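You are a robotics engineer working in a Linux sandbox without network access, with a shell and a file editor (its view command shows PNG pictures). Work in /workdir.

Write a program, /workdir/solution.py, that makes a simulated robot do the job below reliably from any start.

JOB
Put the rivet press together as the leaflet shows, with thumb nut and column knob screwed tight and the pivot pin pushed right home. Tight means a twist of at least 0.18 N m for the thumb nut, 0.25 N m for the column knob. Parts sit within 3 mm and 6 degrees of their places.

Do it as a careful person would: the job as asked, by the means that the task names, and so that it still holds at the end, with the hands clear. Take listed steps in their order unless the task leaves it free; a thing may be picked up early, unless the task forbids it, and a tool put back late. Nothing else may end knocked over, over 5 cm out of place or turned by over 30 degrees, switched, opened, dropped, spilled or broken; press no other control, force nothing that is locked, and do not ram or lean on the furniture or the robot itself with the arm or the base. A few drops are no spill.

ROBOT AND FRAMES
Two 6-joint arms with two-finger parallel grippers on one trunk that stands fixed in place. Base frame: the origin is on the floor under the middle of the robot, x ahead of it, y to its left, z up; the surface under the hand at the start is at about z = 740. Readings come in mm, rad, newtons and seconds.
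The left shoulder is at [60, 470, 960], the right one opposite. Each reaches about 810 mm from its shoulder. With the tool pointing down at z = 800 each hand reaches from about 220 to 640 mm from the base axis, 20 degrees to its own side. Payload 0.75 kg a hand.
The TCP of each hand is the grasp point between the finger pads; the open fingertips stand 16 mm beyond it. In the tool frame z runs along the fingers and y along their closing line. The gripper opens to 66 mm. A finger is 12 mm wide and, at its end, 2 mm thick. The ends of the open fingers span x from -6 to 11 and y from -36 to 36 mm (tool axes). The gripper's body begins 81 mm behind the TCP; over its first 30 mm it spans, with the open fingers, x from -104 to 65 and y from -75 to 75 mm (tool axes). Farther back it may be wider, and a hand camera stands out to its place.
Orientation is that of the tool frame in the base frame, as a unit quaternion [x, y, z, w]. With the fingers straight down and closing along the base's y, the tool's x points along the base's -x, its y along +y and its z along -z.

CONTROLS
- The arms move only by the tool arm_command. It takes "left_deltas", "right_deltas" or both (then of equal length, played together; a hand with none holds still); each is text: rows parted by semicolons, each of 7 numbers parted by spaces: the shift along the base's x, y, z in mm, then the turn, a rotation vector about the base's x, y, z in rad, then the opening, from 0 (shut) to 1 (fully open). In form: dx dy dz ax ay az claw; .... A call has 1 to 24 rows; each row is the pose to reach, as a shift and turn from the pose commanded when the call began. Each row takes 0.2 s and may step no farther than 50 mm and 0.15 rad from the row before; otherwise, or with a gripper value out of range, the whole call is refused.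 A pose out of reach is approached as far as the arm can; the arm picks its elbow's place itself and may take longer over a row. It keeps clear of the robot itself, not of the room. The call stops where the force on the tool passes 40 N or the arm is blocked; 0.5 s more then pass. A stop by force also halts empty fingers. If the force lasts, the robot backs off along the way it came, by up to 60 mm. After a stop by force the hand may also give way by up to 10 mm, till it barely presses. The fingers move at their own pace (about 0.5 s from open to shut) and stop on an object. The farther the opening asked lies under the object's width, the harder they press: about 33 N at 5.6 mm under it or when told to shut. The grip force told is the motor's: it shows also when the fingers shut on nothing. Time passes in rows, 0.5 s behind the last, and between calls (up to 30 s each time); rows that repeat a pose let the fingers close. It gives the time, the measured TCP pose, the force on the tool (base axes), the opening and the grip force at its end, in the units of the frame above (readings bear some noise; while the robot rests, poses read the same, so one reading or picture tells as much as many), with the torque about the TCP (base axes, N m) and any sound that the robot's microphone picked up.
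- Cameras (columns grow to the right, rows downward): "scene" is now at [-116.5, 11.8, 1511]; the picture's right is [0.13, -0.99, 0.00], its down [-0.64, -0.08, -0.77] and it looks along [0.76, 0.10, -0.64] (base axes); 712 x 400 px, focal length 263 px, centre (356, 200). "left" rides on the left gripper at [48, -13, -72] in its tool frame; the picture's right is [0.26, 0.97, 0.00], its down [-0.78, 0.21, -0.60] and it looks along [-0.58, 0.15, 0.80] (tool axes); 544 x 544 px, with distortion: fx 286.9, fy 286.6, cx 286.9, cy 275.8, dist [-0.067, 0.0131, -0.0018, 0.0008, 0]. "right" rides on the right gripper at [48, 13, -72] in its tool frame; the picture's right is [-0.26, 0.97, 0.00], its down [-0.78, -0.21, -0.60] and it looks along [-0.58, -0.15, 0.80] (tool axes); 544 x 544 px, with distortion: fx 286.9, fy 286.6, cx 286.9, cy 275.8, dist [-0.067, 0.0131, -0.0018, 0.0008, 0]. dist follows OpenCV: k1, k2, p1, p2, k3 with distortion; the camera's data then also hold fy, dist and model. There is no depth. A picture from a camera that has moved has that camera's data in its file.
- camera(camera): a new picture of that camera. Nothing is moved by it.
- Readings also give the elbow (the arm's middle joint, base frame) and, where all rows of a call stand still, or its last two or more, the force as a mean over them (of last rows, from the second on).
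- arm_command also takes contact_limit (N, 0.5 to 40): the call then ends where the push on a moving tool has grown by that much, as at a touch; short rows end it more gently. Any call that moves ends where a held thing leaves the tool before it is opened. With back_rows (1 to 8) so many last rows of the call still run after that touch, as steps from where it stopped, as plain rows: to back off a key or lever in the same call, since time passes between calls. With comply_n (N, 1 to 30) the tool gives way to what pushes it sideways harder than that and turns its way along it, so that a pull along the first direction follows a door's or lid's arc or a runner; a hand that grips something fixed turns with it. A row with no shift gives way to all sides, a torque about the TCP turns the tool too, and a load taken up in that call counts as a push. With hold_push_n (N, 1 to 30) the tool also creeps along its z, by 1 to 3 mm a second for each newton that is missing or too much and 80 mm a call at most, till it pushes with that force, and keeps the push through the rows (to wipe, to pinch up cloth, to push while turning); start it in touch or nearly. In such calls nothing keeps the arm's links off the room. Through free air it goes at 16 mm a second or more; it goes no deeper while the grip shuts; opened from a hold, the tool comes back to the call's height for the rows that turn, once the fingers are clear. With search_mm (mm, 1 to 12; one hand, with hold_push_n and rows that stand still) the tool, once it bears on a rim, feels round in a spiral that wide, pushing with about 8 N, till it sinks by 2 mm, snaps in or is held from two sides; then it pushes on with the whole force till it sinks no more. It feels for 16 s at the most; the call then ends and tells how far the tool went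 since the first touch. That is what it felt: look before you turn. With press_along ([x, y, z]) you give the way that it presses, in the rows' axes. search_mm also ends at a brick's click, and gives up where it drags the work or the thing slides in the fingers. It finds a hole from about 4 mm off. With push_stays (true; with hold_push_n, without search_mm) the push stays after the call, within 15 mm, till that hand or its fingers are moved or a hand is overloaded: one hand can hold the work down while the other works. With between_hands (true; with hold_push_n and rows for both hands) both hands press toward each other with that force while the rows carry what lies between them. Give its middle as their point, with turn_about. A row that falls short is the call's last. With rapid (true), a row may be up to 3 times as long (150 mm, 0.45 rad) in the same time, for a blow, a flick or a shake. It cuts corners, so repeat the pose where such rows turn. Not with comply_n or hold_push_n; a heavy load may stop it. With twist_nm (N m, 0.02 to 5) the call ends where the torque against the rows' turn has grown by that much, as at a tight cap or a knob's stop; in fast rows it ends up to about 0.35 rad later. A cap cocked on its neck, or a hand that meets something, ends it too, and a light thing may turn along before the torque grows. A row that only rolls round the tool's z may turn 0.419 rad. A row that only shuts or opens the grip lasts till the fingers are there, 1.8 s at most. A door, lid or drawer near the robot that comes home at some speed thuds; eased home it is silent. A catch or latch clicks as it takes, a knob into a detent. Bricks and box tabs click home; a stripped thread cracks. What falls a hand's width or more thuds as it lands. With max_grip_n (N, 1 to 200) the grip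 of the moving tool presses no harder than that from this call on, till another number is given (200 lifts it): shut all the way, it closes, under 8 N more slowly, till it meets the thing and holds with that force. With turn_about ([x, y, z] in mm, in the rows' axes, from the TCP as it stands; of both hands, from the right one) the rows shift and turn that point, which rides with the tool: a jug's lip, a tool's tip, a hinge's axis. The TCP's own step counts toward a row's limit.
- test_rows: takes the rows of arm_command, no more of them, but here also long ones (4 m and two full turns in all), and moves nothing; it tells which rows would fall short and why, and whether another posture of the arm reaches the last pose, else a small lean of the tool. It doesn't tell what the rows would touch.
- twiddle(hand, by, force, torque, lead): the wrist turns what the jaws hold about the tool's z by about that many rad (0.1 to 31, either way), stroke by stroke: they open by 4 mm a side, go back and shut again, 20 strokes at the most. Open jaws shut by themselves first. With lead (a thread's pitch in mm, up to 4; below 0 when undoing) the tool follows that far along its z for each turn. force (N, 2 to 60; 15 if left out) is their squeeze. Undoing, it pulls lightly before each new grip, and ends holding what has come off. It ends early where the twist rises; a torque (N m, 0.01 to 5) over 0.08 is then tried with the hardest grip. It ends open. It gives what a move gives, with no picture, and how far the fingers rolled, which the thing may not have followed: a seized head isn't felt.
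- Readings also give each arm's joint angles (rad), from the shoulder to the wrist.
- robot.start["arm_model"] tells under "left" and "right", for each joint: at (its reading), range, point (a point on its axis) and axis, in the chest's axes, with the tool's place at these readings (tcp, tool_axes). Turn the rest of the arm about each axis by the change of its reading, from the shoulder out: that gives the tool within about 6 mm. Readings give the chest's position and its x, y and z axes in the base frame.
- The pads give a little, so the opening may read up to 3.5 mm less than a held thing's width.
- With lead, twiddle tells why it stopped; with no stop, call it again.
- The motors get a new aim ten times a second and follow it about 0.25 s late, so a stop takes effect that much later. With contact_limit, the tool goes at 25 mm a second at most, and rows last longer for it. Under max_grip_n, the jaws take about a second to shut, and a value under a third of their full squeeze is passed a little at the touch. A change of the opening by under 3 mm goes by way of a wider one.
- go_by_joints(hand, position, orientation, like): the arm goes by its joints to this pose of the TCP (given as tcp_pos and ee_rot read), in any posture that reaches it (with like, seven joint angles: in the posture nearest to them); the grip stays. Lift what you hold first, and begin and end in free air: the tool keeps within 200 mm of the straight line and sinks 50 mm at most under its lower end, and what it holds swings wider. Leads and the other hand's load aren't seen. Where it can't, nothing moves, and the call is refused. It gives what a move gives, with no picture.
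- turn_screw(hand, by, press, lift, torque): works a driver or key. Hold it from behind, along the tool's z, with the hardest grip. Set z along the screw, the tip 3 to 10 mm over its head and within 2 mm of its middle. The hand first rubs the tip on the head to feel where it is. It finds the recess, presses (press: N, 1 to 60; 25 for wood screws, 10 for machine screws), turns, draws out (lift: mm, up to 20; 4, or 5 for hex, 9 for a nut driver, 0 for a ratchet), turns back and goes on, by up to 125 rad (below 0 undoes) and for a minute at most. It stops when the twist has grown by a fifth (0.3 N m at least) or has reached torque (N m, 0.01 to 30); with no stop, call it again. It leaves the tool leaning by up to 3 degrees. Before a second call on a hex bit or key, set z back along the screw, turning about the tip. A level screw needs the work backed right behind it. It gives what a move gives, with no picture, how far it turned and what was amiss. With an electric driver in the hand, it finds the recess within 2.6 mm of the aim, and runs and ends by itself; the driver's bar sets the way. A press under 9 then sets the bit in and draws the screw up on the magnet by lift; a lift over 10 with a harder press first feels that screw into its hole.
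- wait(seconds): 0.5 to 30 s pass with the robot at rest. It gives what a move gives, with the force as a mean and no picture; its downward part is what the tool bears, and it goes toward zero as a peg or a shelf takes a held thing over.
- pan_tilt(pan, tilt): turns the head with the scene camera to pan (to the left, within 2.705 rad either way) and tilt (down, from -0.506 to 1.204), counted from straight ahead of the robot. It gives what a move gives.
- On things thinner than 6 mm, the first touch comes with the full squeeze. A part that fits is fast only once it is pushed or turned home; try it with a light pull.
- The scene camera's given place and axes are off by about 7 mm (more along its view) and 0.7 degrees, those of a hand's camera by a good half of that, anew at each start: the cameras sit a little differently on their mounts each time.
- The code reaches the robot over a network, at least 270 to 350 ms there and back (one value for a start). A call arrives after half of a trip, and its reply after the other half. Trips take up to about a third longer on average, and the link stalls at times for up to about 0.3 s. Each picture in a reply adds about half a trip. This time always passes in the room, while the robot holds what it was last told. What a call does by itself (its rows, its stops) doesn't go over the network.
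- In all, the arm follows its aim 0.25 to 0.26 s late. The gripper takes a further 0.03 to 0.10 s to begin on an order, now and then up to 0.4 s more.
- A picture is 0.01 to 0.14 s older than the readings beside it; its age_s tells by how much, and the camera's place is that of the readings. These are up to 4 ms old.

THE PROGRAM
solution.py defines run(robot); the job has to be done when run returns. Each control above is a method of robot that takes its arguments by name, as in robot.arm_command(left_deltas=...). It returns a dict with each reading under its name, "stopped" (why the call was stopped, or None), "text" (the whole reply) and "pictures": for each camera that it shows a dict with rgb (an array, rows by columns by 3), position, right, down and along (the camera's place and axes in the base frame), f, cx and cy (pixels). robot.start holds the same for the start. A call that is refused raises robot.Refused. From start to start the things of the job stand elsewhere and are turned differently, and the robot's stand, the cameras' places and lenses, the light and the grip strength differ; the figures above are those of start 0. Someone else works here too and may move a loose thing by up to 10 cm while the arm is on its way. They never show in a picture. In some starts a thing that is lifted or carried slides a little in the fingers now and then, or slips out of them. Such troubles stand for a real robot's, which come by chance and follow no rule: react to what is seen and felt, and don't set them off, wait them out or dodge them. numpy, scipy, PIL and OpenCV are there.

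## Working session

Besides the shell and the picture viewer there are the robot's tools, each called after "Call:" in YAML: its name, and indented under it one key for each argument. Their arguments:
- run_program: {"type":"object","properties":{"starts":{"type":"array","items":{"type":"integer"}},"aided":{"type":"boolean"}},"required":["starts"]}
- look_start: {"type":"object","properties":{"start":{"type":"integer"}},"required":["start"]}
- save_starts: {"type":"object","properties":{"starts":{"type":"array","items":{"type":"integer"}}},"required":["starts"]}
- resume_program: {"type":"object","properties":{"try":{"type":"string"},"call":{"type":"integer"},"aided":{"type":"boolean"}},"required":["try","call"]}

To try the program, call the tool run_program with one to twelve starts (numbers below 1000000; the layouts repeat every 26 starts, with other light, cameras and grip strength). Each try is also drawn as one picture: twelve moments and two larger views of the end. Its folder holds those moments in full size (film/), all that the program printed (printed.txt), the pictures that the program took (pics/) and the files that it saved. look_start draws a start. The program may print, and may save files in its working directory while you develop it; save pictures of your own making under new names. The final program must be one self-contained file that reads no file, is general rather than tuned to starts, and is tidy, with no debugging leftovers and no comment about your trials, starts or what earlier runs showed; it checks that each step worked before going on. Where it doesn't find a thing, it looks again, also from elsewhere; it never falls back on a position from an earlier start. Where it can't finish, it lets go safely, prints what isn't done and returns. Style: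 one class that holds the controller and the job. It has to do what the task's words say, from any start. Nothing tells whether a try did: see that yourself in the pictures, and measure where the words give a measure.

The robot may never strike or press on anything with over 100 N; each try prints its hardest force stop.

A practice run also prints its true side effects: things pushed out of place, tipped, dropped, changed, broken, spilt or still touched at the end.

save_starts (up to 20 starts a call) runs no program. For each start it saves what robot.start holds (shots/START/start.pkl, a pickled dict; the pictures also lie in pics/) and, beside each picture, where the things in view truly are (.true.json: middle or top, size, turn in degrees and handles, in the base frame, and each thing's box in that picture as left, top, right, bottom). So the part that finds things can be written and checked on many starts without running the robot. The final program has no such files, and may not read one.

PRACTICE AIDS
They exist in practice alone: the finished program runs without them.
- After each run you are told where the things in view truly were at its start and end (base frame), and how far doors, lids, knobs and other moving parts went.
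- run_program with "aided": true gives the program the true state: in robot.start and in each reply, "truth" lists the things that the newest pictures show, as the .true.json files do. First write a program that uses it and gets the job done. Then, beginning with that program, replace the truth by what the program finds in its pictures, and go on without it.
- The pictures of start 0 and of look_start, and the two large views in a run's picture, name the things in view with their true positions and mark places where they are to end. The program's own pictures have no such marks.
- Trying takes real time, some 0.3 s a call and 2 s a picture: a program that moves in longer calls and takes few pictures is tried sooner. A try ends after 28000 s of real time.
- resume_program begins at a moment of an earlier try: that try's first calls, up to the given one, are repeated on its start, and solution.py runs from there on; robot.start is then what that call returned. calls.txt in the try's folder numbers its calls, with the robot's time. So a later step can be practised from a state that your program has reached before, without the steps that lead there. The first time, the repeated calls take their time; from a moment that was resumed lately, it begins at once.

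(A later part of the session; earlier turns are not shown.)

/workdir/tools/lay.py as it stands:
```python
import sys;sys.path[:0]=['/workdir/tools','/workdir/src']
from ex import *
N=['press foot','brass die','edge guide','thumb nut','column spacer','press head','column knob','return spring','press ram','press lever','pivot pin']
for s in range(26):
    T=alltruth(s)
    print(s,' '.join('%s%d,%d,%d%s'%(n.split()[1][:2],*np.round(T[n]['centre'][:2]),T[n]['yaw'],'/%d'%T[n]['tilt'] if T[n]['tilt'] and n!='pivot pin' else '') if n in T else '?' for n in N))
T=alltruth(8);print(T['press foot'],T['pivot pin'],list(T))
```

View /workdir/v/a.png

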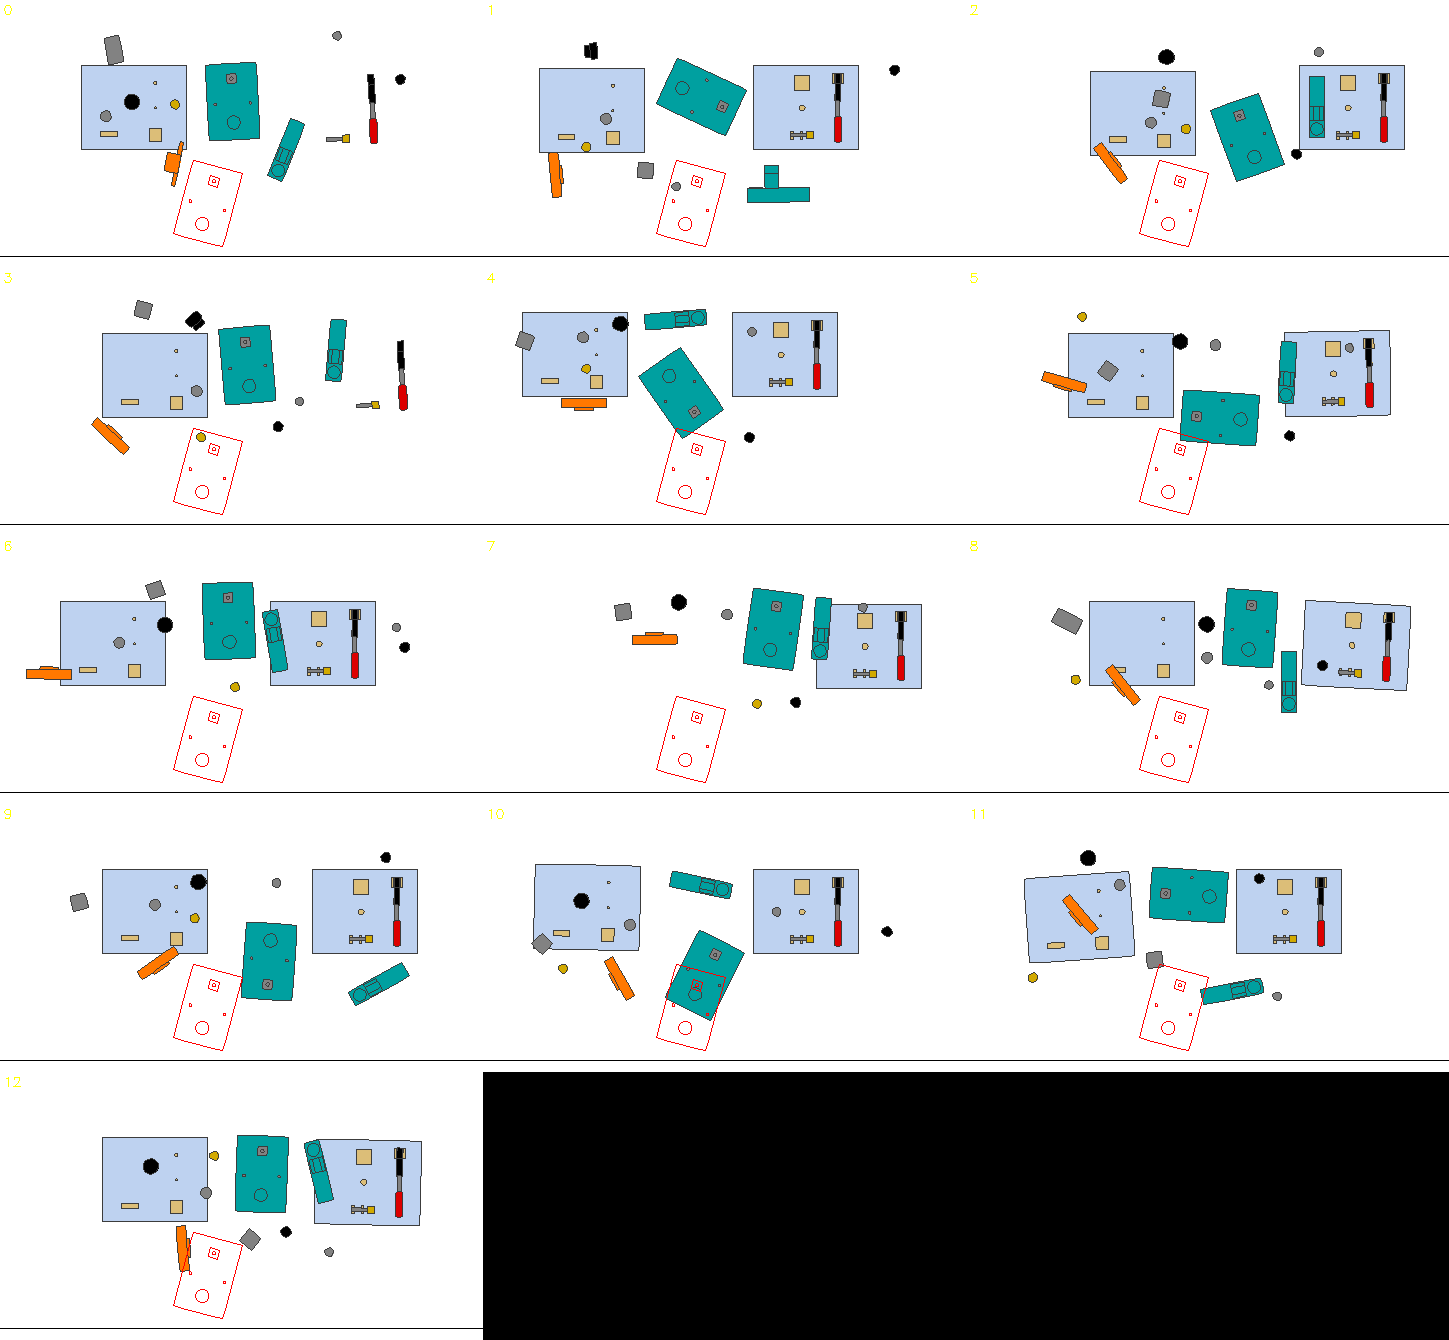

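View /workdir/v/b.png

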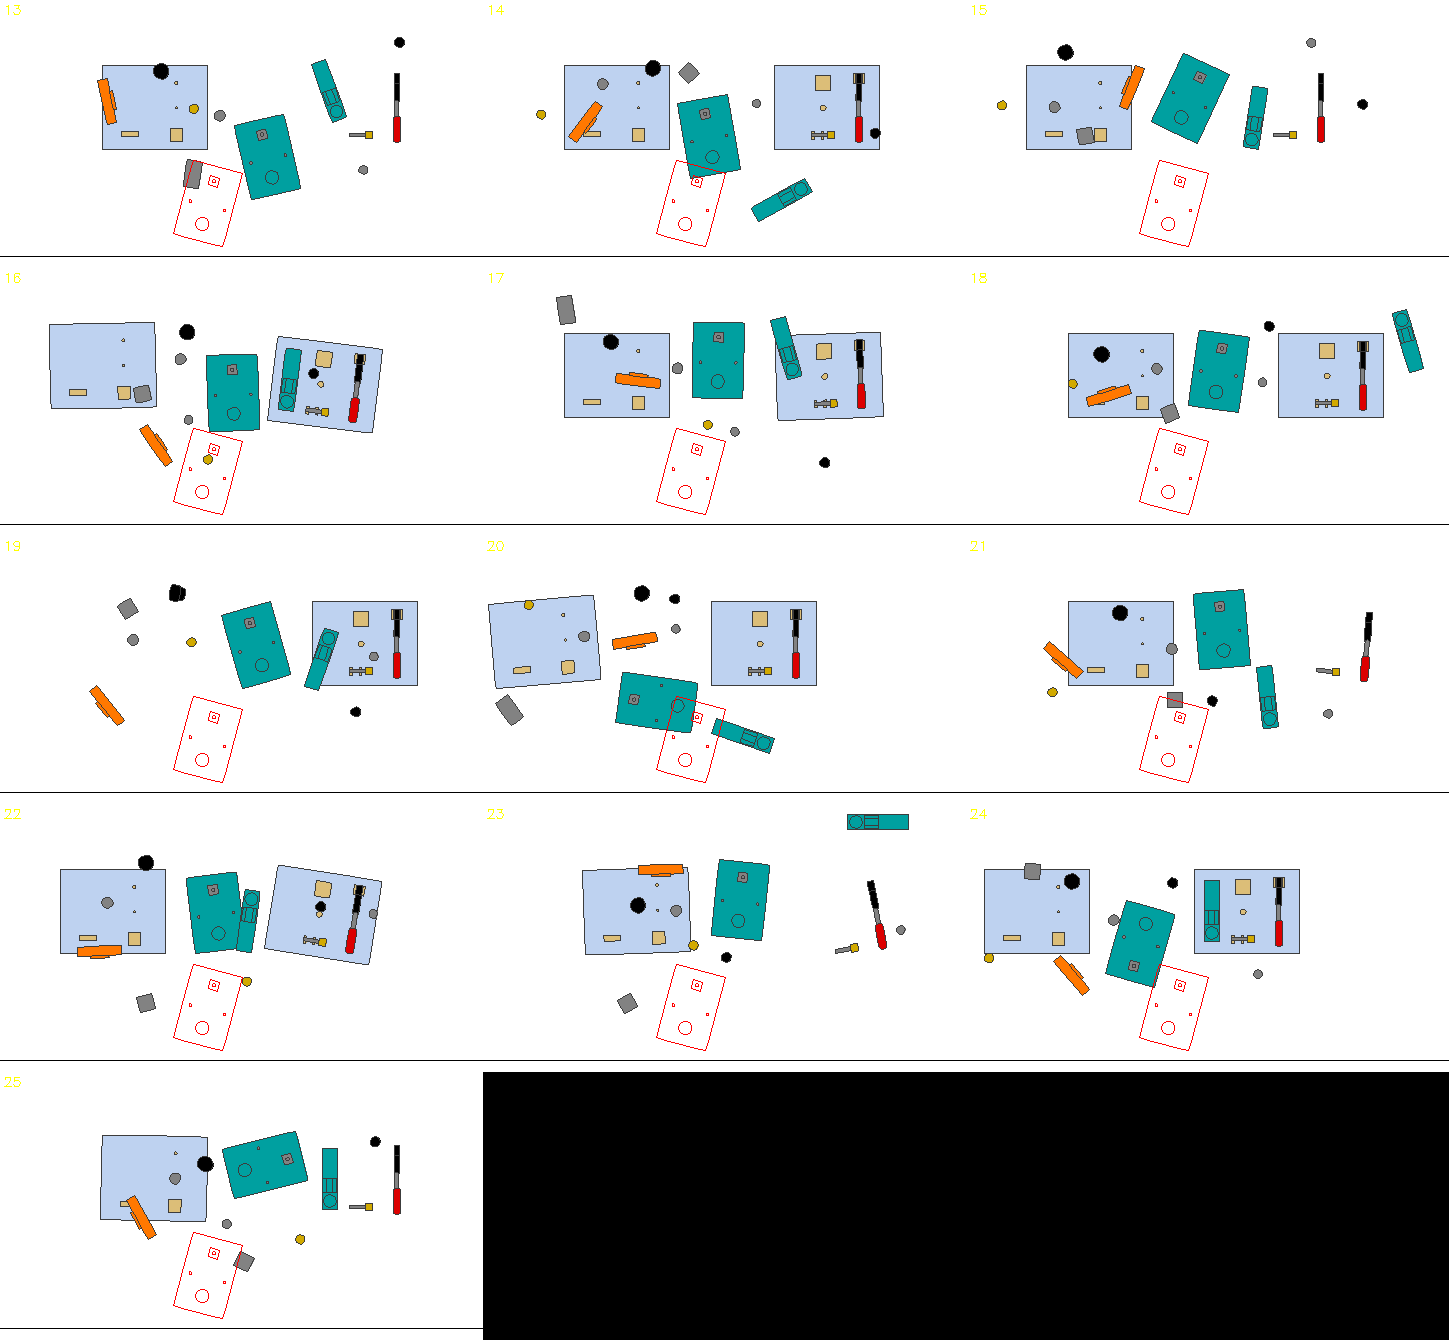

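```bash
cd /workdir; cat runs/012*/out.txt | cut -c1-220; python3 tools/lay.py | cut -c1-150 | head -30
```

```text
q 0.48012098483005194 [-0.44  7.12  0.4   0.01  0.   -0.03]
q 0.455571471853865 [-0.1   4.11  0.63  0.    0.   -0.04]
at None [522.5, 88.9, 785.2] [-6.67, 5.79, 6.91] [0.05, 0.32, -0.14] 66.0 0.0 [([566.0, 66.0, 805.0], -115.0, 0)]
shut None [522.9, 87.6, 785.3] [-4.63, 4.7, 6.48] [0.05, 0.11, 0.03] 31.9 32.7 [([566.0, 66.0, 805.0], -115.0, 0)]
drag 0 None [522.5, 87.3, 785.8] [-3.43, 3.31, -14.84] [-0.07, 0.1, 0.09] 31.9 33.0 [([566.0, 66.0, 805.0], -115.0, 0)]
   err [ 0.4   0.3  -0.5  -0.48 -0.39 -0.08]
drag 1 None [507.4, 86.2, 786.0] [24.72, 0.63, -6.09] [0.04, -0.01, 0.14] 31.9 33.1 [([552.0, 66.0, 805.0], -112.0, 0)]
   err [-4.5  -0.6  -0.7  -0.18  0.08 -0.27]
drag 2 None [487.9, 83.4, 786.5] [24.69, 0.6, -6.2] [-0.04, 0.34, -0.14] 31.6 33.1 [([534.0, 66.0, 805.0], -108.0, 0)]
   err [-5.    0.2  -1.2  -0.18  0.01  0.08]
drag 3 None [465.7, 80.2, 786.8] [25.34, -1.29, -7.33] [-0.05, 0.23, -0.15] 31.2 33.1 [([513.0, 66.0, 805.0], -103.0, 0)]
   err [-2.8   1.4  -1.5  -0.36  0.32  0.66]
drag 4 None [446.8, 78.3, 787.6] [25.11, -0.95, -6.34] [0.1, 0.19, -0.05] 31.0 33.0 [([494.0, 66.0, 805.0], -100.0, 0)]
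   err [-3.9   1.3  -2.3  -0.08  0.03 -0.18]
drag 5 None [429.2, 77.2, 787.8] [24.63, 0.4, -6.55] [-0.09, 0.18, 0.06] 31.0 33.1 [([477.0, 65.0, 805.0], -99.0, 0)]
   err [-6.3   0.4  -2.5   0.05 -0.34 -0.67]
drag 6 None [410.6, 77.0, 788.1] [25.69, -0.03, -6.0] [0.18, 0.38, 0.08] 31.0 33.0 [([458.0, 65.0, 805.0], -98.0, 0)]
   err [-7.7  -1.4  -2.8   0.27 -0.17 -1.03]
drag 7 None [392.0, 75.6, 788.4] [24.49, 0.55, -6.33] [0.03, 0.17, 0.25] 31.0 33.0 [([439.0, 63.0, 805.0], -98.0, 0)]
   err [-9.1  -2.   -3.1   0.12 -0.22 -1.19]
drag 8 None [374.1, 74.6, 788.4] [25.02, 1.09, -6.95] [0.06, 0.18, 0.25] 31.0 32.8 [([421.0, 63.0, 805.0], -98.0, 0)]
   err [-11.2   -3.    -3.1    0.14  -0.16  -1.63]
drag 9 None [360.4, 74.9, 788.7] [26.16, 0.79, -7.35] [0.04, 0.13, 0.24] 31.0 32.9 [([408.0, 63.0, 805.0], -98.0, 0)]
   err [-17.5   -5.3   -3.4    0.33  -0.37  -1.82]
drag 10 None [344.5, 75.0, 789.0] [26.01, 1.83, -6.19] [0.13, 0.32, 0.07] 31.0 33.0 [([392.0, 63.0, 805.0], -97.0, 0)]
   err [-21.6   -7.4   -3.7    0.4   -0.25  -2.35]
drag 11 None [329.5, 75.1, 789.3] [26.96, 1.68, -7.02] [0.07, 0.14, -0.05] 31.0 32.8 [([377.0, 63.0, 805.0], -97.0, 0)]
   err [-26.6   -9.5   -4.     0.86  -0.21  -3.27]
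end None [323.9, 77.8, 921.1] None [-0.08, -0.04, -0.01] 65.7 0.0 [([376.0, 63.0, 805.0], -97.0, 0)]
0 fo558,46,-87 di551,183,-145 gu412,189,169/90 nu523,348,-97 sp681,329,10/90 he443,-82,-112/11 kn557,286,172 sp715,-203,-27 ra611,-353,-24 le539,-287,
1 fo569,80,155 di450,354,-60 gu384,425,5/5 nu517,307,77 sp394,213,-93 he363,-103,-179/90 kn678,343,95/90 sp356,140,-16 ra633,-380,-123 le543,-245,-90 
2 fo473,-70,-70 di493,76,78 gu413,253,37/8 nu508,159,-170 sp564,135,79 he545,-235,-90 kn664,123,120 sp676,-240,166 ra433,-187,3 le543,-395,-90 pi478,-
3 fo569,11,-85 di397,121,65 gu402,335,47 nu507,132,176 sp700,259,-13 he604,-200,-95 kn673,134,-137/75 sp482,-113,-16 ra422,-62,74 le543,-357,-87 pi473
4 fo502,128,125 di560,354,125 gu475,360,-90 nu635,362,168 sp626,500,-113 he677,141,5 kn667,273,-85 sp648,-41,-8 ra397,-34,82 le593,-195,-90 pi528,-109
5 fo443,-4,-4 di684,323,-135 gu525,367,-106/8 nu616,6,104 sp554,262,-126 he551,-165,-93 kn625,90,23/21 sp610,-313,9 ra400,-171,-167 le549,-360,-89 pi4
6 fo598,55,-88 di440,40,-23 gu474,483,89/6 nu546,316,-130 sp671,230,109/16 he550,-55,100 kn588,208,14 sp582,-344,170 ra535,-364,-163 le543,-245,-90 pi
7 fo578,-91,-98 di400,-53,-69 gu556,191,91 nu613,19,-74 sp619,266,8 he579,-206,-94 kn642,134,79 sp629,-304,161 ra404,-145,-46 le537,-395,-90 pi472,-30
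8 fo580,-76,-94 di458,339,145 gu443,228,-141/13 nu510,26,134 sp597,359,63/90 he453,-169,-90 kn590,27,89 sp445,-121,59 ra492,-249,130 le535,-404,-93 pi
9 fo425,-41,86 di528,136,-122 gu419,222,-55/9 nu560,231,-15 sp566,411,104 he371,-302,-151 kn614,128,127 sp612,-58,75 ra672,-319,137 le543,-345,-90 pi4
10 fo392,72,-117 di408,409,76 gu383,278,-150 nu512,250,138 sp467,459,-45 he607,81,-12 kn569,365,52 sp543,-99,127 ra496,-362,-4 le543,-245,-90 pi478,-1
11 fo583,70,-4 di387,441,-68 gu534,330,-140 nu607,234,170 sp429,151,98 he354,-34,11 kn671,309,40 sp342,-141,171 ra622,-98,127 le543,-245,-90 pi478,-15
12 fo557,-23,-92 di601,90,-20 gu380,162,5 nu512,109,-139 sp401,4,142 he563,-159,104 kn575,241,81 sp371,-184,-33 ra419,-81,148 le536,-351,-91 pi472,-26
13 fo426,-37,-77 di541,138,-162 gu559,342,12 nu524,77,33 sp385,141,172/90 he584,-183,-70 kn630,216,103 sp395,-265,-178 ra699,-351,169 le543,-345,-90 p
14 fo475,62,-80 di527,461,4 gu508,353,-37/7 nu599,315,-115 sp626,110,-46 he324,-111,29 kn637,195,17 sp554,-51,-105 ra483,-334,-78 le543,-295,-90 pi478
15 fo566,66,-115 di549,514,-158 gu593,208,158 nu545,389,-163 sp476,316,100 he520,-89,-99 kn675,363,170 sp698,-222,-91 ra552,-344,-83 le543,-245,-90 pi
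16 fo503,45,-88 di344,105,-37 gu379,226,35 nu583,170,-59 sp500,261,-78 he534,-90,-97 kn647,154,48 sp439,151,-6 ra549,-147,5 le512,-249,-97 pi459,-155,
17 fo580,40,-91 di427,65,-14 gu534,230,83/22 nu561,137,107 sp700,402,9/90 he609,-122,-74 kn624,296,48 sp410,0,-63 ra336,-214,-44 le546,-299,-88 pi477,
18 fo554,-2,-98 di524,346,176 gu499,261,107/15 nu560,145,-91 sp454,114,22 he626,-452,106 kn594,277,-27 sp528,-106,-60 ra661,-122,148 le543,-345,-90 pi
19 fo540,-10,-74 di547,144,1 gu394,347,-141 nu553,283,18 sp627,296,-59 he506,-165,71 kn663,177,-98/74 sp513,-290,175 ra381,-247,46 le543,-345,-90 pi47
20 fo403,186,-8 di636,491,-97 gu548,238,-80 nu561,359,45 sp385,537,-144/90 he324,-19,-19 kn663,222,82 sp579,141,-9 ra650,143,76 le543,-145,-90 pi478,-
21 fo577,-9,-85 di428,394,-180 gu502,370,-132/9 nu531,110,82 sp409,102,-89 he416,-118,-84 kn617,233,143 sp377,-262,-141 ra407,14,-80 le535,-354,-95 pi
22 fo541,86,-83 di377,12,179 gu447,363,-87 nu565,344,25 sp326,252,104 he521,9,82/61 kn660,252,7 sp538,-289,-157 ra555,-164,45 le524,-244,-99 pi474,-14
23 fo571,-13,-96 di463,99,-26 gu641,177,-88 nu546,140,43 sp325,256,119 he757,-341,-180 kn559,231,-31 sp500,-395,-174 ra435,21,4 le535,-338,-79 pi454,-
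24 fo467,185,74 di433,545,137 gu394,346,40 nu524,248,-91/180 sp639,442,176 he545,15,-90 kn615,348,-127 sp395,-96,-144 ra612,108,-109 le543,-145,-90 pi
25 fo579,-31,-166 di401,-115,-146 gu452,266,-151/14 nu546,183,-91 sp348,19,-116 he545,-185,-90 kn581,111,-71 sp438,60,13 ra634,-294,-1 le543,-345,-90 
{'name': 'press foot', 'centre': [580.0, -76.0, 805.0], 'size': [120.0, 180.0, 130.0], 'yaw': -94.0, 'tilt': 0, 'foot_top_z': [740.0, 870.0], 'box': [
```

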